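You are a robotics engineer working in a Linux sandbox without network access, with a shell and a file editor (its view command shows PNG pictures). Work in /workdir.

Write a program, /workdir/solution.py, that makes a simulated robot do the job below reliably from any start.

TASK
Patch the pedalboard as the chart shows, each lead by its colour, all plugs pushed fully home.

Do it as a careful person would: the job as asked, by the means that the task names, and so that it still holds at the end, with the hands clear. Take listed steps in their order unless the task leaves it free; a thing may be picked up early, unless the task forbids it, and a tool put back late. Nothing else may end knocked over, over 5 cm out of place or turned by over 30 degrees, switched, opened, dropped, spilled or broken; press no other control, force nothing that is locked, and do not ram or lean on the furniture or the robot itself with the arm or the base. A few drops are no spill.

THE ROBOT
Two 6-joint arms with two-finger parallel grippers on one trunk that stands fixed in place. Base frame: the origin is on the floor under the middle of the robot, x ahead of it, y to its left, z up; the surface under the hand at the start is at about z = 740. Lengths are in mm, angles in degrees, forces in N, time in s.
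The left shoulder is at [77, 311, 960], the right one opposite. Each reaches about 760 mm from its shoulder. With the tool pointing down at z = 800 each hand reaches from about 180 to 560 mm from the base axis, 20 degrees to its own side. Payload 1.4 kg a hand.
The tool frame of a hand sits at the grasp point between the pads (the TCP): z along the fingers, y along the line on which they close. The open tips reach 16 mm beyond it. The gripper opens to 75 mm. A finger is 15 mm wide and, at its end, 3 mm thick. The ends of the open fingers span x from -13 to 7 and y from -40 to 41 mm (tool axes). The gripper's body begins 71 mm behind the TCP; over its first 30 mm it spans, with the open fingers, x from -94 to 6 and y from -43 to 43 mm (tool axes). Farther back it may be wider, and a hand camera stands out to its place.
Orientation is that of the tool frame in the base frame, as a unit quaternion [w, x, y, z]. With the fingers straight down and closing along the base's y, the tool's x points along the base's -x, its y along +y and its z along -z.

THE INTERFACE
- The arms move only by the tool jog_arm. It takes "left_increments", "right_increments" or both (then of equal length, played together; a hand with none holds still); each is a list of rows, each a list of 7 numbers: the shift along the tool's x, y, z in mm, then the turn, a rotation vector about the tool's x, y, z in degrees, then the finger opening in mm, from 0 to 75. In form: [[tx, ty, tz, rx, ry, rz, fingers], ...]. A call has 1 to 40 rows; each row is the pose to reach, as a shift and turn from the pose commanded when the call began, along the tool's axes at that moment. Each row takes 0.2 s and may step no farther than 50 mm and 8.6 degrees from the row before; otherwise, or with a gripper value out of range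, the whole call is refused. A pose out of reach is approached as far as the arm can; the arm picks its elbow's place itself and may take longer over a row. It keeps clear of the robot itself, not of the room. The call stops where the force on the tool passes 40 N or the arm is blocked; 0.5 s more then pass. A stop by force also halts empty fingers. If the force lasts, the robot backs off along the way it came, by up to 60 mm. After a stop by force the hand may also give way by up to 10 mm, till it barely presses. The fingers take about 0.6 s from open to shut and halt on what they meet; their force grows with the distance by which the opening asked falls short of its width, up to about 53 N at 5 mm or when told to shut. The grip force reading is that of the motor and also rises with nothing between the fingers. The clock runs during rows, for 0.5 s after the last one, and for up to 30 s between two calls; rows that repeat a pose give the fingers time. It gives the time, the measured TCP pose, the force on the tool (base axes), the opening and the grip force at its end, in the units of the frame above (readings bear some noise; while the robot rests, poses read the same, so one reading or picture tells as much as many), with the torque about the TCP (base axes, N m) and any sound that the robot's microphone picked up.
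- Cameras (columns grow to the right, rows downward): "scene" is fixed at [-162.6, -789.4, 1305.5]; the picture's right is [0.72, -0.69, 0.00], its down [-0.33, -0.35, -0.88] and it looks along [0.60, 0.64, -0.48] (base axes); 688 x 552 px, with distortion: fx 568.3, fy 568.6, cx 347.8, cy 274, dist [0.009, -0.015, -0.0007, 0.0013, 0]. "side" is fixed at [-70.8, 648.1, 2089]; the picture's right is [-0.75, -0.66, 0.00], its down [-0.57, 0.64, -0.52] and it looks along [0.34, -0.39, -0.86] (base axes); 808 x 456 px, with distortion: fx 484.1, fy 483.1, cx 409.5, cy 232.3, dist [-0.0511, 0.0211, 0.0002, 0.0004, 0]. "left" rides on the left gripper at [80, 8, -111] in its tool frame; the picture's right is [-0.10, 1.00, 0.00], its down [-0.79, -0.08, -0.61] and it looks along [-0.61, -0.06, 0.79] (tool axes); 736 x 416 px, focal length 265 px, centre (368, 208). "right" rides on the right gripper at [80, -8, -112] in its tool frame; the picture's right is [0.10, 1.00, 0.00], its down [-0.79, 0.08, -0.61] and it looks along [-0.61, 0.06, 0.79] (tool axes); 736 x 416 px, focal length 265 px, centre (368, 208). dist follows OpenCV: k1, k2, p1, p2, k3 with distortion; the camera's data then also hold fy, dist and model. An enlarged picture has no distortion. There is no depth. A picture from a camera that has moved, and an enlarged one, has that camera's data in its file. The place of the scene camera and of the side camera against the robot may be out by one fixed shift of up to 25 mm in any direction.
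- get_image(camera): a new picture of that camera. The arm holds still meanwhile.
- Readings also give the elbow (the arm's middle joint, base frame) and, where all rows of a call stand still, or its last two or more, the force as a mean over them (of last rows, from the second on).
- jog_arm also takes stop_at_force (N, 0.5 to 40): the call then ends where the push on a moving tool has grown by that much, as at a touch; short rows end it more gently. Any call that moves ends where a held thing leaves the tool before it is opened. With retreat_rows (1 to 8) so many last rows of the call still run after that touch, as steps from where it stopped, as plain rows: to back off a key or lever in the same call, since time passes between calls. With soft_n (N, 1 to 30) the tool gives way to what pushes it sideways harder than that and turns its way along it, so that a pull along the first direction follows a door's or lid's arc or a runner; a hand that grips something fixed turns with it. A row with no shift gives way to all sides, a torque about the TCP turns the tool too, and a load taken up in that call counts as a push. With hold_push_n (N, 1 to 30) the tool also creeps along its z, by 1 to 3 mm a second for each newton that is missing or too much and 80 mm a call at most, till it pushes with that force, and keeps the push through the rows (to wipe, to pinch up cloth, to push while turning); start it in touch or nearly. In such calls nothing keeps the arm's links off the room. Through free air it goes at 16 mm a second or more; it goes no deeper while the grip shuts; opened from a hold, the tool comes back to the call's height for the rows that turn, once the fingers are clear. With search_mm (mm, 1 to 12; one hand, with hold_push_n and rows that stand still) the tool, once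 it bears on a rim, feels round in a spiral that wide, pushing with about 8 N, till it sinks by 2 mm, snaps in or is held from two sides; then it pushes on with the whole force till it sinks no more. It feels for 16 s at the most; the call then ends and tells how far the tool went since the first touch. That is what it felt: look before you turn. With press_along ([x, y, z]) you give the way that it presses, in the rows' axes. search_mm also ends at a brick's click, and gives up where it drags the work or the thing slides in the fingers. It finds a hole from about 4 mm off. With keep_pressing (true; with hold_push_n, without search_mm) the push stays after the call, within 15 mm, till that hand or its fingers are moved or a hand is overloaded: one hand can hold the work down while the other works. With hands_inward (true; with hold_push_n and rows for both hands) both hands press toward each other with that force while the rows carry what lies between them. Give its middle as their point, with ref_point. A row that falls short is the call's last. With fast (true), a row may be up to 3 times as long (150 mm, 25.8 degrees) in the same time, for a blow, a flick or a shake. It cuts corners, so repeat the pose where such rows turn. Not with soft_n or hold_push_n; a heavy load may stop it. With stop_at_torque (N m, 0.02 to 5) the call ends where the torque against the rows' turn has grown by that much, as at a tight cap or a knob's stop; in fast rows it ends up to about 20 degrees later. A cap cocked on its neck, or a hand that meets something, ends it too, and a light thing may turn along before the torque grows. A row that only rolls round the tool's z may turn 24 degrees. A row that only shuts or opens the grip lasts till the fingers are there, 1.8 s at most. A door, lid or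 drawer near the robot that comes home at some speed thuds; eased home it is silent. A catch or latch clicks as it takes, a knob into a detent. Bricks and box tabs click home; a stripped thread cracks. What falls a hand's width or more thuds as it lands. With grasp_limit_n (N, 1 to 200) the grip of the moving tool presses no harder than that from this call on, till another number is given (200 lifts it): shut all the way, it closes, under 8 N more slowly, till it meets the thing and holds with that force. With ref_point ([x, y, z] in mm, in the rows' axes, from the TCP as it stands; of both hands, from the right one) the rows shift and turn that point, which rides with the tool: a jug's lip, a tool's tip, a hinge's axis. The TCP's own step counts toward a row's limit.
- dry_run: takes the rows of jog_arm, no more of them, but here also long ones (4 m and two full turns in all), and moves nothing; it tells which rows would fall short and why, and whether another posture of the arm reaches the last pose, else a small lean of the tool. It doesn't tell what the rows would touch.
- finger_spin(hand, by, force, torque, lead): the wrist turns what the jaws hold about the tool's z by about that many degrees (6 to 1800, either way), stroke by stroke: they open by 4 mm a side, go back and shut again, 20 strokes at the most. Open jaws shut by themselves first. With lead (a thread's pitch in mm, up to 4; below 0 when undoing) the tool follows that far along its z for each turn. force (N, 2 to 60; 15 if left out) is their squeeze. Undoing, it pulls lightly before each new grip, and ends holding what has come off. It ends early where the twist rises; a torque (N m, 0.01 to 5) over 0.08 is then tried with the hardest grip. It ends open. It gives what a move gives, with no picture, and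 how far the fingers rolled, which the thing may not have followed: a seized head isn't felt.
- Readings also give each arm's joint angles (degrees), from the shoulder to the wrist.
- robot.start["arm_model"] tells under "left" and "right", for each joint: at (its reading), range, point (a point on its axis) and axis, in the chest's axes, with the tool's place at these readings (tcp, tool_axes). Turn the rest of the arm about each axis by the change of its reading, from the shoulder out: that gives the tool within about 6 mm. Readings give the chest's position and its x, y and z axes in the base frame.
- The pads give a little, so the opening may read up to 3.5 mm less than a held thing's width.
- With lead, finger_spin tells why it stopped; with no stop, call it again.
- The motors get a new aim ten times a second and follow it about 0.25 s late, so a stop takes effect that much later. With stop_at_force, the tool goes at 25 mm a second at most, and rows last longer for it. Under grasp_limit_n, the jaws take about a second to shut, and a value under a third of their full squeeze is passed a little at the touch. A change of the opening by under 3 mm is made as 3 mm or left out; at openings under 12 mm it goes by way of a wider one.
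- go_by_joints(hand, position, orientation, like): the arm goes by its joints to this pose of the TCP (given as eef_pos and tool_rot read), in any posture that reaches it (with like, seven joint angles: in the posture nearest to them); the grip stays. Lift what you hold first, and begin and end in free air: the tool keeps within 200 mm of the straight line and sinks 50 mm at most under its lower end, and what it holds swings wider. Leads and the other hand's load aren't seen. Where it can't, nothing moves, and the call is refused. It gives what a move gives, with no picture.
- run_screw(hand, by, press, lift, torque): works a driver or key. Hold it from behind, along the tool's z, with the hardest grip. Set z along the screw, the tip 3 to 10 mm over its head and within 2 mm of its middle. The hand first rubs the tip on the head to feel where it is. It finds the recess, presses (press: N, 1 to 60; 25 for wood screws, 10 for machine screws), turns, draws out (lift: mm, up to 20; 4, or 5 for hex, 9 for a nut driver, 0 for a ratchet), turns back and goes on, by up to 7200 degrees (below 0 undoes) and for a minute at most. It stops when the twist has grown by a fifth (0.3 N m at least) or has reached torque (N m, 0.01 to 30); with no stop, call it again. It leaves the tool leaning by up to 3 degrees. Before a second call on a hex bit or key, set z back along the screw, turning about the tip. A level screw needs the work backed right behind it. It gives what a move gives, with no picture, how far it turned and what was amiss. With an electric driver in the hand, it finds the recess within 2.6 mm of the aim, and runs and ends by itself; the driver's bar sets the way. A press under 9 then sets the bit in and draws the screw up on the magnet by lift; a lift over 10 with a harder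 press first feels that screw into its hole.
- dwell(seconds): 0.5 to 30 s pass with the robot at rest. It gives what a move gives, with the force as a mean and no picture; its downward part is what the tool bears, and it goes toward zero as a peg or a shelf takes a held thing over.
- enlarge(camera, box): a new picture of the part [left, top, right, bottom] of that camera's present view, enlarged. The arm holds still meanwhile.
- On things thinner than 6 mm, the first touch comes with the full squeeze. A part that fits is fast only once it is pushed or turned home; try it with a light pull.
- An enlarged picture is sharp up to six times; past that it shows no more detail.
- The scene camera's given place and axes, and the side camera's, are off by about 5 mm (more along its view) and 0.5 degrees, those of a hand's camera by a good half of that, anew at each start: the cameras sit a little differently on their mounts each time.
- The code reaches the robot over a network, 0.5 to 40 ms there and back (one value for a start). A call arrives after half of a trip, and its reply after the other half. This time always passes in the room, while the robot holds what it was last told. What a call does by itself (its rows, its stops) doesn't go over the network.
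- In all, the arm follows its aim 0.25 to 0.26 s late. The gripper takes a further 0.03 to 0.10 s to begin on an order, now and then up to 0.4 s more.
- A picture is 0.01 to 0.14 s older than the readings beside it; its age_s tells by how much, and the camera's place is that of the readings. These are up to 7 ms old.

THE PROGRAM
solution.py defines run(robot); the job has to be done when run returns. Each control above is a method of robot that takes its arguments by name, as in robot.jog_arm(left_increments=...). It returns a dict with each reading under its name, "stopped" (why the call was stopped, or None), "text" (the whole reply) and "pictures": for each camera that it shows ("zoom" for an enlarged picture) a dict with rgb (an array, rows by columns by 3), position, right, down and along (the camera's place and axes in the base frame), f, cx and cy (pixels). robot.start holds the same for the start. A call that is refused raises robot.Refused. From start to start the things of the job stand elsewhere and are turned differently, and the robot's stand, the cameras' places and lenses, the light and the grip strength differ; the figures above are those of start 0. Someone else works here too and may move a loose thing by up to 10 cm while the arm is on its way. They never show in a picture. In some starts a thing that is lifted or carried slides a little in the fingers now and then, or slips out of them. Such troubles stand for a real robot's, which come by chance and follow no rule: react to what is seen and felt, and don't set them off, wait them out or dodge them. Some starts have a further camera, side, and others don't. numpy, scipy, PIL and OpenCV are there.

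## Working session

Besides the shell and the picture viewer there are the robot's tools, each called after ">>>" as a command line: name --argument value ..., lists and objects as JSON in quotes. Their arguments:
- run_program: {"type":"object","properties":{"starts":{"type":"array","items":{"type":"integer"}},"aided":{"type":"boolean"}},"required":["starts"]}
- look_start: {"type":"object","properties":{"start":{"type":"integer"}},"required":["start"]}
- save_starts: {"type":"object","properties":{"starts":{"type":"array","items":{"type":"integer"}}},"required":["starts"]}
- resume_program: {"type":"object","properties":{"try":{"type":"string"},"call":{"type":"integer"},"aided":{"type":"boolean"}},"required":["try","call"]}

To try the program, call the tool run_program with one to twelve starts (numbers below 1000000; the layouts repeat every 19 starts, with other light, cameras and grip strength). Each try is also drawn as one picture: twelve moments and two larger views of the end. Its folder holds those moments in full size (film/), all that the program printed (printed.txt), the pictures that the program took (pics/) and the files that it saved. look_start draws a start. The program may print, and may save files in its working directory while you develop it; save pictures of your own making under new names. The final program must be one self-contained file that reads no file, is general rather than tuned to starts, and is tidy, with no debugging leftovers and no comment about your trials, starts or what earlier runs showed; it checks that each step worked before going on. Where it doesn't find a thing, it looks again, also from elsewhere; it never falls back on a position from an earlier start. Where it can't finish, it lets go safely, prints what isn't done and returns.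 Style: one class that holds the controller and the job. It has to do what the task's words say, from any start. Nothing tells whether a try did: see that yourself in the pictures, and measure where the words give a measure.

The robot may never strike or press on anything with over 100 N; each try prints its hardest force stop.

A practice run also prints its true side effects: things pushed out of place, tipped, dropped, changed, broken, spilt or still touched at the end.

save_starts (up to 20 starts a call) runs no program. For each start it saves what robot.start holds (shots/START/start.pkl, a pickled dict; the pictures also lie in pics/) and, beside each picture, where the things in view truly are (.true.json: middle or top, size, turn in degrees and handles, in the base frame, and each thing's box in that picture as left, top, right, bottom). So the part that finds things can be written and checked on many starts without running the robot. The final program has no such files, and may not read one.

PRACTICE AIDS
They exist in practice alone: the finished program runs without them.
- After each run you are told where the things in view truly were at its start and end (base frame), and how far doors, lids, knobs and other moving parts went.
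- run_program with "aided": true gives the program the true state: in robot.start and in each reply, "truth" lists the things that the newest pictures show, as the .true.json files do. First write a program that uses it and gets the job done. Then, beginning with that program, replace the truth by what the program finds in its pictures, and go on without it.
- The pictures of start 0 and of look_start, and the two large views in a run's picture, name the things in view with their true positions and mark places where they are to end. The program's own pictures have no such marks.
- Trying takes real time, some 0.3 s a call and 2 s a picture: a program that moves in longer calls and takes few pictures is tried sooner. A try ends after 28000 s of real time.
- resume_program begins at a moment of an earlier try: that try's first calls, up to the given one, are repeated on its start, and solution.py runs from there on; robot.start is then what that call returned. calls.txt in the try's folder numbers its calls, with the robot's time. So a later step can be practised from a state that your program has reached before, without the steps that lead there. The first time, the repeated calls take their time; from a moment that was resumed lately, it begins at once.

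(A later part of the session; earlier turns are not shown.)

```bash
cd /workdir && ls && wc -l src/* dev/* && cat src/a_geom.py src/b_board.py
```

```text
__pycache__
dev
pics
runs
shots
solution.py
src
start0
tmp
    127 src/a_geom.py
    191 src/b_board.py
    129 src/c_plug.py
     33 src/d_const.py
    249 src/e_class.py
    146 src/f_job.py
      0 dev/__pycache__
     93 dev/base.py
    102 dev/bfit.py
      6 dev/build.sh
     28 dev/dbg.py
      3 dev/lg.sh
     13 dev/mont.py
    875 dev/sol.py
     19 dev/tools.py
   2014 totalwc: dev/__pycache__: Is a directory
```

```bash
cd /workdir && cat src/c_plug.py src/d_const.py
```

```text
# ---------------------------------------------------------------- the plugs
# A plug is the middle of its coloured barrel (place) and the way its pin points (way).

BARREL, RADIUS, COLLAR, TIP, BOOT = 12.75, 7.0, 17.75, 46.3, -23.7
TINTS = {"red": (1, -0.8, -0.2), "yellow": (0.2, 0.8, -1), "green": (-0.6, 1, -0.4), "blue": (-0.5, -0.5, 1)}


def ramp(values, low, high):
    return np.clip((values - low) / (high - low), 0, 1)


def colour_maps(rgb):
    """For each lead's colour, and for black, how much each pixel is of it (0 to 1)."""
    hue, sat, val = hsv_of(rgb, 0.6)
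    wood = hue[(hue > 20) & (hue < 37) & (sat > 0.38) & (sat < 0.7)]
    wood = np.median(wood) if len(wood) > 500 else 30
    vivid = ramp(sat, 0.2, 0.34) * ramp(sat * val, 0.1, 0.18)
    return {"red": vivid * ramp(np.abs(wrap(hue - 1)), 12, 7),
            "yellow": ramp(sat, 0.3, 0.44) * ramp(sat * val, 0.24, 0.38) * ramp(hue - wood, 7, 12) * ramp(hue, 70, 62),
            "green": vivid * ramp(np.abs(hue - 134), 32, 22),
            "blue": vivid * ramp(np.abs(hue - 220), 22, 14),
            "black": ramp(val, 0.45, 0.22)}


def moved(plug, step):
    """A plug shifted by step[:3], with its pin swung and raised by step[3:] degrees."""
    side = unit(np.cross(plug.up, plug.way))
    way = unit(plug.way + np.radians(step[3] * side + step[4] * np.cross(plug.way, side)))
    return Record(**{**vars(plug), "place": plug.place + step[:3], "way": way})


def plug_outline(eye, plug, behind):
    """Points on the rim of the barrel's colour as seen from eye: place, tangent and outward direction."""
    sight = eye - plug.place
    near = sight - plug.way * (sight @ plug.way)
    lift = RADIUS / max(np.linalg.norm(near), 1.5 * RADIUS)
    near = unit(near)
    side = np.cross(plug.way, near)
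    parts = []
    for sign in (-1, 1):
        out = lift * near + sign * np.sqrt(1 - lift ** 2) * side
        parts.append((np.linspace(1.5 - BARREL, BARREL - 1.5, 14)[:, None] * plug.way + (RADIUS - 0.05) * out,
                      plug.way, out))
    angles = np.radians(np.linspace(-62, 62, 16))[:, None]
    ring, along = np.cos(angles) * near + np.sin(angles) * side, np.cos(angles) * side - np.sin(angles) * near
    parts.append((BARREL * plug.way + (RADIUS - (0.05 if behind else 0.4)) * ring, along, plug.way))
    if behind:
        angles = np.radians(np.r_[np.linspace(-75, -42, 6), np.linspace(42, 75, 6)])[:, None]
        ring, along = np.sin(angles) * side - np.cos(angles) * near, np.cos(angles) * side + np.sin(angles) * near
        parts.append((-BARREL * plug.way + (RADIUS - 0.05) * ring, along, ring))
        angles = np.radians(np.linspace(-60, 60, 10))[:, None]
        ring, along = np.cos(angles) * near + np.sin(angles) * side, np.cos(angles) * side - np.sin(angles) * near
        parts.append((-BARREL * plug.way + BOOT_RADIUS * ring, along, -ring))
    else:
        parts.append((-BARREL * plug.way + (RADIUS - 0.05) * ring, along, -plug.way))
    points, tangents, outward = (np.vstack(column) for column in zip(*(np.broadcast_arrays(*part) for part in parts)))
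    return points + plug.place, tangents, outward


BOOT_RADIUS = 4.2


def fit_plug(view, plug, spread, hidden=None, reach=3.0):
    """Fits a plug to its barrel's edges, starting within reach mm of them; spread is the prior for moved().

    The result also tells the share of edge points that agree, and its own spread.
    """
    scale = view.f / np.linalg.norm(plug.place - view.place)
    behind = (view.place - plug.place) @ plug.way < -BARREL
    prior, step = np.diag(1 / np.asarray(spread, float) ** 2), np.zeros(5)
    for span in (reach, reach * 0.7, reach * 0.4, 0.6, 0.4):
        span = max(2.0, span * scale)
        points, tangents, outward = plug_outline(view.place, moved(plug, step), behind)
        at = project(view, points)
        seen = inside(view, at) & (True if hidden is None else sample(hidden, at[None])[0] == 0)
        seen = np.flatnonzero(seen)
        tints = np.tile(unit(np.array(TINTS[plug.colour], float)), (len(seen), 1))
        found, pixels, normals = find_edges(view, points[seen], tangents[seen], outward[seen], tints, span, 4.0)
        if len(found) < 12:
            return Record(**{**vars(plug), "share": 0.0, "spread": np.asarray(spread, float)})
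        step, information, miss = robust_step(
            lambda x: ((project(view, plug_outline(view.place, moved(plug, x), behind)[0][seen[found]]) - pixels)
                       * normals).sum(1), step, prior, max(0.35, span / 6))
    share = (np.abs(miss) < max(0.7, 0.2 * scale)).sum() / len(points)
    return Record(**{**vars(moved(plug, step)), "share": share, "spread": np.sqrt(np.diag(np.linalg.inv(information)))})


# Where to probe a plug: along, aside, toward the eye, and the weights of the lead's colour and of black there.
PROBES = np.array([(s, t, np.sqrt(49 - t * t), 0.04, 0) for s in (-10.5, -5, 0, 5, 10.5) for t in (-5, 0, 5)]
                  + [(s, t, 0, -0.04, 0) for s in (-9, 0, 9) for t in (-10, 10)]
                  + [(15.8, t, 6, -0.06, 0) for t in (-3, 0, 3)] + [(s, 0, 3, -0.04, -0.02) for s in (27, 33, 39)]
                  + [(-15.5, t, 0, -0.02, 0) for t in (-8.5, 8.5)]
                  + [(s, 0, 3, -0.03, 0.07) for s in (-18.5, -21)] + [(s, 0, 1, 0.08, 0) for s in (-28, -32)])


def best_plug(view, maps, colour, place, ways):
    """The best-matching plug that lies near a place along one of these ways."""
    ways = ways[:, None, None]
    sight = view.place - place
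    near = unit(sight - ways * (ways @ sight)[..., None])
    shifts = np.array([(s, t) for s in (-7, -3.5, 0, 3.5, 7) for t in (-1.5, 0, 1.5)])[None, :, None]
    places = place + shifts[..., :1] * ways + shifts[..., 1:] * np.cross(ways, near)
    at = project(view, places + PROBES[:, :1] * ways + PROBES[:, 1:2] * np.cross(ways, near) + PROBES[:, 2:3] * near)
    score = sample(maps[colour], at) @ PROBES[:, 3] + sample(maps["black"], at) @ PROBES[:, 4]
    score -= 0.1 * (~inside(view, at[..., np.abs(PROBES[:, 0]) < 25, :], 0)).sum(-1)
    way, shift = np.unravel_index(score.argmax(), score.shape)
    return Record(colour=colour, place=places[way, shift, 0], way=ways[way, 0, 0], up=UP, score=score.max())


def find_plugs(view, maps, colour, level=TABLE + RADIUS, slopes=(0,)):
    """The plugs of a colour in a view, if they lie near that level; the clearest first."""
    mask = cv2.morphologyEx((maps[colour] > 0.5).astype(np.uint8), cv2.MORPH_CLOSE, np.ones((3, 3), np.uint8))
    depth = cv2.distanceTransform(mask, cv2.DIST_L2, 5)
    peaks = np.argwhere((depth >= 2) & (depth >= cv2.dilate(depth, np.ones((5, 5), np.uint8))))[:, ::-1]
    thick = depth[peaks[:, 1], peaks[:, 0]]
    places = on_level(view, peaks, level)
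    thick = thick * ((places - view.place) @ view.axes[:, 2]) / view.f
    ways = np.array([unit(toward(yaw) + UP * np.tan(np.radians(slope))) for yaw in range(0, 360, 8) for slope in slopes])
    plugs, tried = [], []
    likely = np.flatnonzero((thick > 4.2) & (thick < 13) & (np.linalg.norm(places - view.place, axis=1) < 520))
    for n in likely[np.argsort(np.abs(thick[likely] - 8))]:
        if len(tried) < 30 and all(np.linalg.norm(places[n] - other) > 5 for other in tried):
            tried.append(places[n])
            plugs.append(best_plug(view, maps, colour, places[n], ways))
    plugs.sort(key=lambda plug: -plug.score)
    return [plug for n, plug in enumerate(plugs)
            if plug.score > 0.58 and all(np.linalg.norm(plug.place - other.place) > 13.5 for other in plugs[:n])]

DRIFT = 0.35
FINGER = np.array([[7, 0, 16], [7, 3, 16], [-2, 0, 16], [-2, 3, 16], [7, 0, -60], [7, 22, -60], [7, 8, -12],
                   [-74, 0, -60], [-74, 36, -60], [7, 25, -45.0]])
PALM = np.array([[x, y, z] for x in (8, -94) for y in (-66, 66) for z in (-61, -110.0)])


STIFFNESS = np.radians([80, 80, 80, 11, 10, 10])  # N m per degree


def fingertip(view, guess):
    """The pixel of a dark fingertip near a guess, or None where it does not stand out."""
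    scale = view.f / 145
    size = int(9 * scale)
    left, top = np.maximum(np.round(guess - size).astype(int), 0)
    patch = cv2.GaussianBlur(view.rgb[top:top + 2 * size, left:left + 2 * size].max(2), (0, 0), 0.8)
    behind, dark = np.median(patch[:size // 2]), np.percentile(patch[-size // 3:], 8)
    count, labels = cv2.connectedComponents((patch < (behind + dark) / 2).astype(np.uint8))
    if count < 2 or behind < 1.4 * dark + 15:
        return None
    finger = labels == 1 + np.bincount(labels[-1], minlength=count)[1:].argmax()
    row = np.argmax(finger.sum(1) > 1.6 * scale)
    across = np.flatnonzero(finger[min(int(row + 1.5 * scale), len(finger) - 1)])
    if row == 0 or not 2.5 < len(across) / scale < 7.5:
        return None
    return np.array([left + across.mean(), top + row - 0.5])


def view_of(picture):
    axes = Rotation.from_matrix(np.array([picture[name] for name in ("right", "down", "along")]).T).as_matrix()
    return Record(rgb=picture["rgb"].astype(np.float32), place=np.array(picture["position"], float), axes=axes,
                  f=picture["f"], centre=np.array([picture["cx"], picture["cy"]]) - 0.5)
```

```bash
cd /workdir && cat src/e_class.py src/f_job.py
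```

```text
class Patcher:
    """The controller of both arms, and the job."""

    def __init__(self, robot):
        self.robot = robot
        self.reading = dict(robot.start)
        self.arms = {hand: self.describe_arm(hand, 18 * n) for n, hand in enumerate(HANDS)}
        # One filter holds, for each arm, the joints' offsets, their drift with posture and their play,
        # and then the board's x, y, z and yaw.
        self.state = np.r_[np.tile(np.r_[np.zeros(12), np.full(6, 0.13)], 2), 0, 0, TABLE, 0]
        spread = np.r_[1.2, 1.5, 1.5, 3, 2.5, 3, np.full(6, DRIFT), np.full(6, 0.08)]
        self.covariance = np.diag(np.r_[spread, spread, 25, 25, 1, 5] ** 2)

    # ------------------------------------------------------------ readings and the true pose

    def describe_arm(self, hand, slot):
        start = self.robot.start
        model, frame = start["arm_model"][hand], np.array(start["chest axes"]).T
        chest = start[hand + "_eef_pos"] - frame @ model["tcp"]
        arm = Record(hand=hand, slot=slot, zero=np.array(model["at"])[JOINTS], limits=np.array(model["range"])[JOINTS],
                     points=np.array(model["point"])[JOINTS] @ frame.T + chest,
                     axes=unit(np.array(model["axis"])[JOINTS] @ frame.T), tcp=frame @ model["tcp"] + chest,
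                     tool=Rotation.from_matrix(frame @ np.array(model["tool_axes"]).T).as_matrix())
        crossing = arm.points[5] + arm.axes[5] * (arm.axes[5] @ (arm.points[4] - arm.points[5]))
        arm.wrist = arm.tool.T @ (arm.tcp - crossing)
        arm.q, arm.order, arm.play = arm.zero.copy(), arm.zero.copy(), np.zeros(6)
        arm.opening = float(np.clip(start[hand + "_gripper_width"], 0, 75))
        arm.friction = np.array([0.4, 1.1, 1.0, 1.8, 1.4, 1.4])
        arm.doubt = np.array([np.diag([0.3 * f, 0.4 * f]) ** 2 for f in arm.friction])
        picture = start["pictures"].get(hand) or self.robot.get_image(camera=hand)["pictures"][hand]
        view = view_of(picture)
        arm.eye, arm.gaze = arm.tool.T @ (view.place - arm.tcp), arm.tool.T @ view.axes
        arm.held, arm.centred = None, False
        arm.lens = Record(f=view.f, centre=view.centre, size=np.array(view.rgb.shape[1::-1]))
        return arm

    def note(self, reply):
        """Takes in the readings of a reply."""
        self.reading.update(reply)
        for hand, arm in self.arms.items():
            q = np.array(self.reading[hand + "_joint angles"])[JOINTS]
            place, _, jac = forward(arm, q, True)
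            miss = self.reading[hand + "_eef_pos"] - place
            q = q + np.linalg.solve(jac[:3].T @ jac[:3] + 9 * np.eye(6), jac[:3].T @ miss)
            travel = np.where(np.abs(q - arm.q) > 0.12, q - arm.q, 0)
            arm.play = np.clip(arm.play + travel / 0.25, -1, 1)
            keep = np.exp(-np.abs(travel) / 60 - np.abs(travel).sum() / 400)
            drift = np.arange(6, 12) + arm.slot
            self.state[drift] *= keep
            self.covariance[drift] *= keep[:, None]
            self.covariance[:, drift] *= keep
            self.covariance[drift, drift] += (1 - keep ** 2) * DRIFT ** 2
            arm.q = q
        return reply

    def joint_error(self, arm, state=None, play=None):
        offset, drift, slack = (self.state if state is None else state)[arm.slot:arm.slot + 18].reshape(3, 6)
        return offset + drift - slack * (arm.play if play is None else play)

    def pose(self, arm, state=None):
        """The best estimate of where the tool truly is."""
        return forward(arm, arm.q + self.joint_error(arm, state))

    def board_frame(self, state=None):
        x, y, z, yaw = (self.state if state is None else state)[-4:]
        return np.array([x, y, z]), turn([0, 0, yaw])

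    def width(self, arm):
        return self.reading[arm.hand + "_gripper_width"]

    def force(self, arm):
        return np.array(self.reading[arm.hand + "_contact_force"])

    # ------------------------------------------------------------ looking

    def in_tool(self, arm, view=None):
        """A view of this hand's camera, in the tool's frame."""
        return placed(view or arm.lens, arm.eye, arm.gaze)

    def in_world(self, arm, view=None, state=None):
        place, axes = self.pose(arm, state)
        return placed(view or arm.lens, place + axes @ arm.eye, axes @ arm.gaze)

    def in_board(self, arm, view=None, state=None):
        origin, axes = self.board_frame(state)
        view = self.in_world(arm, view, state)
        return placed(view, (view.place - origin) @ axes, axes.T @ view.axes)

    def look(self, arm, middle=None, zoom=1.0):
        """A new picture of the hand's camera, whole or enlarged about a pixel."""
        if middle is None:
            picture = self.robot.get_image(camera=arm.hand)["pictures"][arm.hand]
        else:
            half = arm.lens.size / zoom / 2
            middle = np.clip(middle, half, arm.lens.size - half)
            box = [int(round(edge)) for edge in np.r_[middle - half, middle + half]]
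            picture = self.robot.enlarge(camera=arm.hand, box=box)["pictures"]["zoom"]
        return self.in_world(arm, view_of(picture))

    def look_at(self, arm, place, span):
        """An enlarged picture that shows about span mm from top to bottom round a place."""
        camera = self.in_world(arm)
        zoom = arm.lens.size[1] * ((place - camera.place) @ camera.axes[:, 2]) / camera.f / span
        return self.look(arm, project(camera, place), np.clip(zoom, 1.2, 6))

    def own_fingers(self, arm, view, margin=2.5):
        """Mask of what the gripper hides in a view of its camera."""
        view, half = self.in_tool(arm, view), self.width(arm) / 2
        mask = np.zeros(view.rgb.shape[:2], np.uint8)
        for solid in [(FINGER + [0, half, 0]) * [1, side, 1] for side in (-1, 1)] + [PALM]:
            cv2.fillConvexPoly(mask, cv2.convexHull(np.round(project(view, solid)).astype(np.int32)), 1)
        size = 2 * int(margin * view.f / 140) + 1
        return cv2.dilate(mask, np.ones((size, size), np.uint8))

    def centre_camera(self, arm):
        """Finds the camera's true place on its mount from the two open fingertips."""
        tips = np.array([[6, side * (self.width(arm) / 2 + 2.1), 16] for side in (-1, 1)])
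        view = self.in_tool(arm, self.look(arm, project(self.in_tool(arm), tips).mean(0), 3))
        pixels = [fingertip(view, guess) for guess in project(view, tips)]
        if any(pixel is None for pixel in pixels):
            return
        fit = least_squares(lambda x: (project(placed(view, view.place + x, view.axes), tips) - pixels).ravel(), np.zeros(3))
        self.trace("centre", shift=fit.x, miss=np.abs(fit.fun).max())
        if np.abs(fit.fun).max() < 3 and np.linalg.norm(fit.x) < 11:
            arm.eye, arm.centred = arm.eye + fit.x, True

    def sight_board(self, arm, view):
        """Improves the filter with a view of the board; tells whether the board was recognised."""
        seen = self.in_board(arm, view)
        pivot = np.array([-40, np.clip(seen.place[1], -150, 150), 45])
        change = np.zeros((6, len(self.state)))
        for n in np.r_[arm.slot:arm.slot + 18, -4:0]:
            other = self.in_board(arm, view, self.state + 0.01 * np.eye(len(self.state))[n])
            spin = other.axes @ seen.axes.T
            change[:, n] = np.r_[turn_of(spin), other.place - pivot - spin @ (seen.place - pivot)] / 0.01
        before = change @ self.covariance @ change.T + np.diag([0.08] * 3 + [0.2] * 3) ** 2
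        step, after, agree, sought = fit_board(seen, pivot, before, self.own_fingers(arm, view))
        self.trace("board", view=nudged(seen, step, pivot), step=step, agree=agree, sought=sought, sd=np.sqrt(np.diag(after)))
        if agree < max(30, 0.45 * sought):
            return False
        gain = self.covariance @ change.T @ np.linalg.inv(before)
        self.state = self.state + gain @ step
        self.covariance = self.covariance - gain @ (before - after) @ gain.T
        return True

    # ------------------------------------------------------------ moving

    def send(self, arm, orders, **options):
        """Plays a list of joint orders as rows; tells whether they all ran."""
        while len(orders):
            place, axes = forward(arm, arm.order)
            rows = []
            for order in orders[:40]:
                there, there_axes = forward(arm, order)
                spin = turn_of(axes.T @ there_axes)
                if np.linalg.norm(spin) > 120:
                    break
                rows.append([float(v) for v in np.r_[(there - place) @ axes, spin, arm.opening]])
            reply = self.note(self.robot.jog_arm(**{arm.hand + "_increments": rows}, **options))
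            arm.order, orders = np.array(orders[len(rows) - 1]), orders[len(rows):]
            if reply["stopped"]:
                self.trace("stop", text=reply["stopped"])
                arm.order = arm.q.copy()
                arm.doubt[:, 0, 0] += arm.friction ** 2
                return False
        return True

    def follow(self, arm, path, pace=25.0, rest=0, load=0.0, **options):
        """Moves through joint readings; each order leads by the joint's friction, which is learnt on the way."""
        start, orders, order = arm.q.copy(), [], arm.order
        lead, last = np.clip((arm.order - arm.q) / arm.friction, -1, 1), arm.q
        for q in path:
            lead = np.where(np.abs(q - last) > 0.06, np.sign(q - last), 0.7 * lead)
            goal = q + lead * arm.friction + load
            (a, a_axes), (b, b_axes) = forward(arm, order), forward(arm, goal)
            count = int(max(np.linalg.norm(b - a) / pace, np.linalg.norm(turn_of(a_axes.T @ b_axes)) / min(7, pace / 2))) + 1
            orders += list(np.linspace(order, goal, count + 1)[1:])
            order, before, last = goal, last, q
        if not self.send(arm, orders + [order] * rest, **options):
            return False
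        if not np.any(load):
            self.learn_friction(arm, np.where(np.abs(last - before) > 0.06, lead, 0), arm.q - start, last - arm.q)
        return True

    @staticmethod
    def learn_friction(arm, lead, moved, short):
        """A small filter for each joint: how far the order is out of step, and how wide the friction band is."""
        for n in np.flatnonzero(lead):
            if abs(moved[n]) < 0.08 and short[n] * lead[n] < 0:
                continue
            row = np.array([1, lead[n]])
            doubt = arm.doubt[n] + np.diag([0.03, 0.07]) ** 2 * arm.friction[n] ** 2
            noise = arm.friction[n] * (0.25 if abs(moved[n]) > 4 else 0.1)
            gain = doubt @ row / (row @ doubt @ row + noise ** 2)
            step = gain * np.clip(arm.order[n] - arm.q[n] - lead[n] * arm.friction[n], -4, 4)
            arm.order[n] -= step[0]
            arm.friction[n] = np.clip(arm.friction[n] + step[1], 0.1, 6)
            arm.doubt[n] = doubt - np.outer(gain, row @ doubt)

    def joints_for(self, arm, place, axes, margin=1.0):
        """The joint readings at which the tool truly has that pose, or None."""
        q = inverse(arm, place, axes)
        if q is None:
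            return None
        q = q - self.joint_error(arm, play=0)
        q = q - self.joint_error(arm, play=np.clip(arm.play + (q - arm.q) / 0.4, -1, 1)) + self.joint_error(arm, play=0)
        room = np.minimum(q - arm.limits[:, 0], arm.limits[:, 1] - q) - arm.friction
        return q if room.min() >= margin else None

    @staticmethod
    def bearing(arm, place):
        return heading(place - arm.points[0])

    def line(self, arm, place, axes, spacing=20.0, start=None):
        """Joint readings along a straight move of the tool that turns the way the wrist allows, or None."""
        here, here_axes = start or self.pose(arm)
        first, last = self.bearing(arm, here), self.bearing(arm, place)
        swing = wrap(yaw_of(axes) - last) - wrap(yaw_of(here_axes) - first) + wrap(last - first)
        rest = turn_of(turn(-swing * UP) @ axes @ here_axes.T)
        count = int(max(np.linalg.norm(place - here) / spacing, (abs(swing) + np.linalg.norm(rest)) / 6)) + 1
        path = [self.joints_for(arm, here + (place - here) * s, turn(swing * s * UP) @ turn(rest * s) @ here_axes, -1.0)
                for s in np.linspace(0, 1, count + 1)[1:]]
        return None if any(q is None for q in path) else path

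    def move(self, arm, place, axes=None, pace=20.0, **options):
        path = self.line(arm, np.asarray(place, float), self.pose(arm)[1] if axes is None else axes, pace * 0.9)
        return path is not None and self.follow(arm, path, pace, **options)

    def settle(self, arm, place, axes, tolerance=0.7, point=np.zeros(3), tries=6):
        """Corrects the pose until a point of the tool is within tolerance of its goal; returns the miss."""
        goal = place + axes @ point
        for attempt in range(tries + 1):
            here, here_axes, jac = forward(arm, arm.q + self.joint_error(arm), True)
            miss, spin = goal - here - here_axes @ point, turn_of(axes @ here_axes.T)
            if attempt == tries or (np.linalg.norm(miss) < tolerance and np.linalg.norm(spin) < 1 + tolerance):
                break
            jac[:3] += np.radians(np.cross(jac[3:].T, here_axes @ point)).T
            weight = np.array([1, 1, 1, 0.6, 0.6, 0.6])
            jac = jac * weight[:, None]
            step = np.linalg.solve(jac.T @ jac + np.diag([1, 3, 3, 0.2, 0.2, 0.1]), jac.T @ (np.r_[miss, spin] * weight))
            if not self.follow(arm, [arm.q + step], pace=12):
                break
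        self.trace("settle", tries=attempt, miss=miss, spin=spin)
        return np.linalg.norm(miss)

    def grip(self, arm, opening):
        arm.opening = float(opening)
        self.send(arm, [arm.order] * 3)

    def travel(self, arm, place, axes, height=TABLE + 135):
        """Goes up, over and down to a pose."""
        here, here_axes = self.pose(arm)
        place, path, start = np.asarray(place, float), [], (here, here_axes)
        for stop in ((np.r_[here[:2], max(here[2], height)], here_axes), (np.r_[place[:2], max(place[2], height)], axes),
                     (place, axes)):
            leg = self.line(arm, *stop, 30, start)
            if leg is None:
                self.trace("no way", start=start[0], stop=stop[0])
                return False
            path, start = path + leg, stop
        return self.follow(arm, path, 35)

    # ------------------------------------------------------------ plugs in the hand

    @staticmethod
    def grasp_pose(plug, sense, pitch):
        """The tool's pose that holds a barrel with the pin away from the camera (sense 1) or toward it (-1)."""
        axes = tool_axes(heading(sense * plug.way), pitch + slope_of(sense * plug.way))
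        hold = np.array([0.08 * pitch - 0.5, 0, 9.7 + 0.07 * pitch])
        return plug.place - (4.0 if sense > 0 else 0.0) * plug.way - axes @ hold, axes

    def examine(self, arm, plug, doubt):
        """Looks closely at a loose plug that lies within doubt mm of where it was thought to be; or None."""
        view = self.look_at(arm, plug.place, 60 + 2 * doubt)
        maps = colour_maps(view.rgb)
        slopes = np.clip(slope_of(plug.way) + np.array([-12, 0, 12]), -80, 80)
        found = [other for other in find_plugs(view, maps, plug.colour, plug.place[2], slopes)
                 if np.linalg.norm(other.place - plug.place) < doubt + 10]
        if not found:
            self.trace("examine", found=None)
            return None
        found = min(found, key=lambda other: np.linalg.norm(other.place - plug.place))
        hidden = self.own_fingers(arm, view, 0.5)
        found = max((fit_plug(view, moved(found, np.r_[(found.place - view.place) * depth, 0, 0]), [8, 8, 5, 10, 10], hidden)
                     for depth in (0, -0.06, 0.06)), key=lambda other: other.share)
        self.trace("examine", place=found.place, yaw=heading(found.way), slope=slope_of(found.way), score=found.score,
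                   share=found.share, sd=found.spread, view=view, plug=found)
        return found if found.share > 0.4 else None

    def pick(self, arm, plug, sense, pitch, opening=30):
        """Takes a loose plug by its barrel; tells whether it is in the hand."""
        place, axes = self.grasp_pose(plug, sense, pitch)
        self.grip(arm, 50)
        if not self.travel(arm, place + 55 * UP, axes):
            return False
        for height, doubt in ((24, 22), (0, 8)):
            plug = self.examine(arm, plug, doubt)
            if plug is None:
                return False
            place, axes = self.grasp_pose(plug, sense, pitch)
            arm.opening = float(opening)
            if not self.move(arm, place + (height + 1) * UP, axes, pace=10):
                return False
            self.settle(arm, place + height * UP, axes, 1.2 if height else 0.8, tries=3)
        plug = self.examine(arm, plug, 4) or plug
        place, axes = self.grasp_pose(plug, sense, pitch)
        self.settle(arm, place, axes, 1.0, tries=2)
        self.grip(arm, 0)
        place, axes = self.pose(arm)
        arm.held = Record(**{**vars(plug), "place": (plug.place - place) @ axes * [1, 0, 1],
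                             "way": unit(plug.way @ axes * [1, 0, 1]), "up": UP @ axes, "sense": sense})
        self.trace("picked", w=self.width(arm), F=self.force(arm), place=arm.held.place, way=arm.held.way)
        return 11 < self.width(arm) < 15.5

    def check_hold(self, arm):
        """Measures how the plug sits in the fingers; tells whether it is still there."""
        if not 11 < self.width(arm) < 15.5:
            return False
        place, axes = self.pose(arm)
        view = self.in_tool(arm, self.look_at(arm, place + axes @ (arm.held.place + 8 * arm.held.way), 50))
        starts = [moved(arm.held, np.r_[slide * arm.held.way, 0, tilt]) for slide, tilt in
                  ((0, 0), (5, 0), (-5, 0), (0, 10), (0, -10))]
        best = None
        for start in starts:
            fit = fit_plug(view, start, [5, 0.5, 5, 0.7, 10], reach=2.5)
            best = fit if best is None or fit.share > best.share else best
            if best.share > 0.75:
                break
        self.trace("hold", place=best.place, way=best.way, pitch=np.degrees(np.arctan2(best.way[2], -best.way[0])),
                   share=best.share, sd=best.spread, view=view, plug=best)
        if best.share > 0.45:
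            arm.held = best
        return best.share > 0.45

    def pose_holding(self, arm, place, way):
        """The tool's pose that gives the held plug this place and way."""
        held, ahead = arm.held, arm.held.sense * way
        mine, aim = arm.held.sense * held.way, unit(np.cross(UP, ahead))
        across = unit(np.array([0, 1, 0]) - mine * mine[1])
        axes = np.array([ahead, aim, np.cross(ahead, aim)]).T @ np.array([mine, across, np.cross(mine, across)])
        return place - axes @ held.place, axes

    def held_plug(self, arm):
        place, axes = self.pose(arm)
        return Record(colour=arm.held.colour, place=place + axes @ arm.held.place, way=axes @ arm.held.way, up=UP)

    def carry(self, arm, place, way, pace=15):
        return self.move(arm, *self.pose_holding(arm, np.asarray(place, float), way), pace=pace)

    def release(self, arm, opening=26):
        """Opens the fingers and lifts them off the plug."""
        self.grip(arm, opening)
        arm.held = None
        self.move(arm, self.pose(arm)[0] + 55 * UP, pace=10)

    # ------------------------------------------------------------ the jacks

    def before_jack(self, arm, jack, gap):
        """The tool's pose with the pin's tip that far in front of a jack."""
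        origin, axes = self.board_frame()
        return self.pose_holding(arm, origin + axes @ (JACKS[jack] - [gap + TIP, 0, 0]), axes[:, 0])

    def tip_offset(self, arm, jack):
        """Where the pin's tip is, from the mouth of a jack, in the board's axes."""
        origin, axes = self.board_frame()
        plug = self.held_plug(arm)
        return (plug.place + TIP * plug.way - origin) @ axes - JACKS[jack]

    def push(self, arm, place, axes, newtons):
        """Orders a pose together with the joints' yield under a push along the held plug."""
        q = self.joints_for(arm, place, axes, -2.0)
        if q is None:
            return False
        jac = forward(arm, q, True)[2]
        force = newtons * axes @ arm.held.way
        torque = (np.degrees(jac[:3]).T @ force + jac[3:].T @ np.cross(axes @ arm.held.place, force)) / 1000
        return self.follow(arm, [q], pace=12, rest=1, load=torque / STIFFNESS)

    def aim(self, arm, jack):
        """Brings the pin's tip to the mouth of a jack, looking at both on the way."""
        for gap, span in ((28, None), (12, 150), (3, 110)):
            tip = arm.held.place + TIP * arm.held.way
            self.move(arm, *self.before_jack(arm, jack, gap), pace=10)
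            self.settle(arm, *self.before_jack(arm, jack, gap), 1.5, tip, 2)
            origin, axes = self.board_frame()
            self.sight_board(arm, self.look(arm) if span is None else self.look_at(arm, origin + axes @ JACKS[jack], span))
            if not self.check_hold(arm):
                return False
            self.trace("aim", gap=gap, off=self.tip_offset(arm, jack))
        self.settle(arm, *self.before_jack(arm, jack, 2.5), 0.5, arm.held.place + TIP * arm.held.way)
        return True

    def trace(self, tag, **data):
        pass
```

```bash
cd /workdir && cat dev/dbg.py dev/build.sh dev/lg.sh dev/mont.py dev/tools.py tmp/exp.py
```

```text
import pickle, time, glob, os
class Debug(Patcher):
    def __init__(s,robot):
        s.tr=[]; s.moves=[]; s.out=open('log.txt','w'); s.truth=robot.start.get('truth'); s.calls=0
        class Proxy:
            start=robot.start; Refused=robot.Refused
            def __getattr__(p,name):
                def f(**k):
                    r=getattr(robot,name)(**k); s.calls+=1
                    if r.get('truth') is not None: s.truth=r['truth']
                    return r
                return f
        super().__init__(Proxy())
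    def say(s,*a):
        with np.printoptions(precision=2,suppress=True,linewidth=220): print(f'[{s.calls}]',*a,file=s.out,flush=True)
    def trace(s,tag,**d):
        d2={k:(Record(**{a:b for a,b in vars(v).items() if a!='rgb'}) if isinstance(v,Record) else v) for k,v in d.items()}
        s.tr.append(dict(tag=tag,call=s.calls,t=s.reading['t'],truth=s.truth,state=s.state.copy(),arms={h:dict(q=a.q.copy(),order=a.order.copy(),play=a.play.copy(),friction=a.friction.copy(),eye=a.eye.copy(),gaze=a.gaze.copy(),w=s.width(a),pose=s.pose(a)) for h,a in s.arms.items()},**d2))
        with np.printoptions(precision=2,suppress=True,linewidth=220):
            s.say(tag,' '.join(f'{k}={round(float(v),2) if isinstance(v,(float,np.floating)) else v}' for k,v in d.items() if not isinstance(v,Record) and not k.startswith('_')))
    def look(s,arm,*a,**k):
        v=super().look(arm,*a,**k); s.trace('look',hand=arm.hand,view=v); return v
    def send(s,arm,orders,**k):
        ok=super().send(arm,orders,**k)
        s.moves.append(dict(hand=arm.hand,call=s.calls,order=np.array(orders[-1]),q=arm.q.copy(),F=s.force(arm),M=np.array(s.reading[arm.hand+'_torque']),ok=ok,t=s.reading['t'],pose=s.pose(arm),w=s.width(arm),text=s.reading['text']))
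        return ok
    def save(s): pickle.dump(s.moves,open('moves.pkl','wb')); s.save2()
    def save2(s): pickle.dump(s.tr,open('trace.pkl','wb'))
#!/bin/bash
# build.sh [experiment file]
cd /workdir
cat src/*.py > dev/sol.py
if [ -n "$1" ]; then cat dev/sol.py dev/dbg.py "$1" > solution.py; else cp dev/sol.py solution.py; fi
python3 -m py_compile solution.py
#!/bin/bash
# lg.sh run [pattern]
grep -v '\] look' /workdir/runs/$1/log.txt | grep -E "${2:-.}" | cut -c1-${3:-230}
import sys,cv2,numpy as np,os
# usage: mont.py out cols width files...
out,cols,w=sys.argv[1],int(sys.argv[2]),int(sys.argv[3])
ims=[]
for f in sys.argv[4:]:
    im=cv2.imread(f); im=cv2.resize(im,(w,int(w*im.shape[0]/im.shape[1])),interpolation=cv2.INTER_AREA)
    cv2.putText(im,os.path.basename(f)[:-4],(4,16),0,0.5,(0,255,255),1); ims.append(im)
rows=[]
for i in range(0,len(ims),cols):
    l=ims[i:i+cols]; h=max(a.shape[0] for a in l); c=np.zeros((h,w*cols,3),np.uint8)
    for j,a in enumerate(l): c[:a.shape[0],j*w:(j+1)*w]=a
    rows.append(c)
cv2.imwrite(out,np.vstack(rows),[1,90])
import sys; sys.path.insert(0,'/workdir/dev')
import sol
from sol import *
import pickle,json,glob,os
np.set_printoptions(precision=2,suppress=True,linewidth=200)
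def load(f):
    d=json.load(open(f[:-4]+'.json')); d['rgb']=cv2.imread(f)[...,::-1]; return view_of(d)
def P(start):
    class Rb: pass
    r=Rb(); r.start=pickle.load(open(f'/workdir/shots/{start}/start.pkl','rb')); return Patcher(r)
def canvas(v,k=1): return cv2.resize(np.ascontiguousarray(v.rgb[...,::-1]).astype(np.uint8),None,fx=k,fy=k,interpolation=cv2.INTER_CUBIC)
def dots(im,v,pts,k=1,col=(255,255,255),r=1):
    for p in project(v,np.asarray(pts)): cv2.circle(im,tuple(np.round(((p+.5)*k-.5)*16).astype(int).tolist()),r*16,col,-1,cv2.LINE_AA,4)
def ring(p,s,r):
    a=np.linspace(0,6.283,24,endpoint=False)[:,None];u=unit(np.cross(p.way,[.1,.2,1]));w=np.cross(p.way,u)
    return p.place+s*p.way+r*(np.cos(a)*u+np.sin(a)*w)
def draw_plug(im,v,p,k=1):
    dots(im,v,plug_outline(v.place,p,(v.place-p.place)@p.way<-sol.BARREL)[0],k)
    for s,r in((sol.COLLAR,6.6),(sol.COLLAR,3.15),(sol.TIP,1.8),(sol.BOOT,2.6)): dots(im,v,ring(p,s,r),k,(255,0,255))
def run(robot):
    d=Debug(robot)
    try: job(d,robot)
    finally: d.save()
def job(d,robot):
    L,R=d.arms['left'],d.arms['right']
    def film(tag,col):
        d.robot.get_image(camera='scene')
        d.say(tag,[(t['centre'],(t.get('yaw')-90)%360,t.get('tilt')) for t in d.truth if t['name']==col+' patch plug'])
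    d.travel(R,[280,-480,980],tool_axes(0,5))
    d.travel(L,[420,100,950],tool_axes(0,15))
    v=d.look(L); g,sc=guess_board(v,d.own_fingers(L,v)); d.say('guess',g,sc)
    d.state[-4:]=[g[0],g[1],740,g[2]]; d.sight_board(L,v)
    d.travel(L,[330,250,880],tool_axes(0,5)); d.centre_camera(L)
    for p,yaw,lean in[([380,250,875],-40,25),([380,100,875],20,30)]:
        d.travel(L,p,tool_axes(yaw,lean)); d.sight_board(L,d.look(L))
    d.say(d.state[:6],d.state[-4:])
    def survey(col,p,yaw,lean):
        d.grip(L,75); d.travel(L,p,tool_axes(yaw,lean)); v=d.look(L); f=find_plugs(v,colour_maps(v.rgb),col)
        d.say('found',[(x.place,round(heading(x.way)),round(x.score,2)) for x in f]); return f
    c=np.mean([t['centre'] for t in d.truth if t['name']=='blue patch plug'],0); f=survey('blue',[c[0]-30,c[1],890],0,15)
    p=max(f,key=lambda p:p.place[1])
    if not d.pick(L,p,-1,20): return
    d.carry(L,d.held_plug(L).place+35*UP,p.way)
    d.say(d.carry(L,[p.place[0]-30,p.place[1]-10,900],p.way)); film('c0','blue')
    d.say(d.carry(L,[430,440,1020],toward(190))); film('c0','blue')
    d.say(d.carry(L,[350,400,1095],toward(215))); film('c1','blue')
    d.say(d.carry(L,[320,380,1095],toward(270))); film('c2','blue')
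    T=np.array([320,420,0]); u=toward(265)
    for dist,z in((70,1050),(140,1000),(200,930),(240,850),(250,790),(220,760),(200,749)):
        d.say(d.carry(L,T+dist*u+z*UP,toward(262))); film(f'lay{z}','blue')
    d.release(L); film('laid','blue')
    f=survey('blue',[330,280,890],0,0)
    p=min(f,key=lambda p:p.place[1])
    if not d.pick(L,p,1,30): return
    d.carry(L,d.held_plug(L).place+40*UP,p.way); d.check_hold(L)
    o,B=d.board_frame(); jack=5
    d.carry(L,o+B@(JACKS[jack]+[-120,40,0]),toward(-45)); film('c3','blue')
    d.carry(L,o+B@(JACKS[jack]+[-100,0,0]),B[:,0]); film('c4','blue')
    if not d.aim(L,jack): return
    def st(tag): d.say(tag,d.tip_offset(L,jack),d.held_plug(L).way@B,'F',d.force(L),L.order-L.q,[l for l in d.reading['text'].split('\n') if 'sound' in l or 'click' in l])
    st('aimed'); d.look_at(L,o+B@JACKS[jack],50)
    for gap in(-2,-6,-12,-20,-28):
        d.move(L,*d.before_jack(L,jack,gap),pace=4); st(gap)
        if d.tip_offset(L,jack)[0]<-gap-6: break
    for n in (4,8,12,16,20,24,28):
        x=d.tip_offset(L,jack)[0]
        d.push(L,*d.before_jack(L,jack,-min(x+3,29)),n); st(f'push{n}')
    d.look_at(L,o+B@JACKS[jack],60); d.check_hold(L); film('pushed','blue')
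    d.push(L,*d.before_jack(L,jack,-d.tip_offset(L,jack)[0]),0.01); st('relax')
    d.release(L); d.look(L); d.look_at(L,o+B@JACKS[jack],80); film('done','blue')
```

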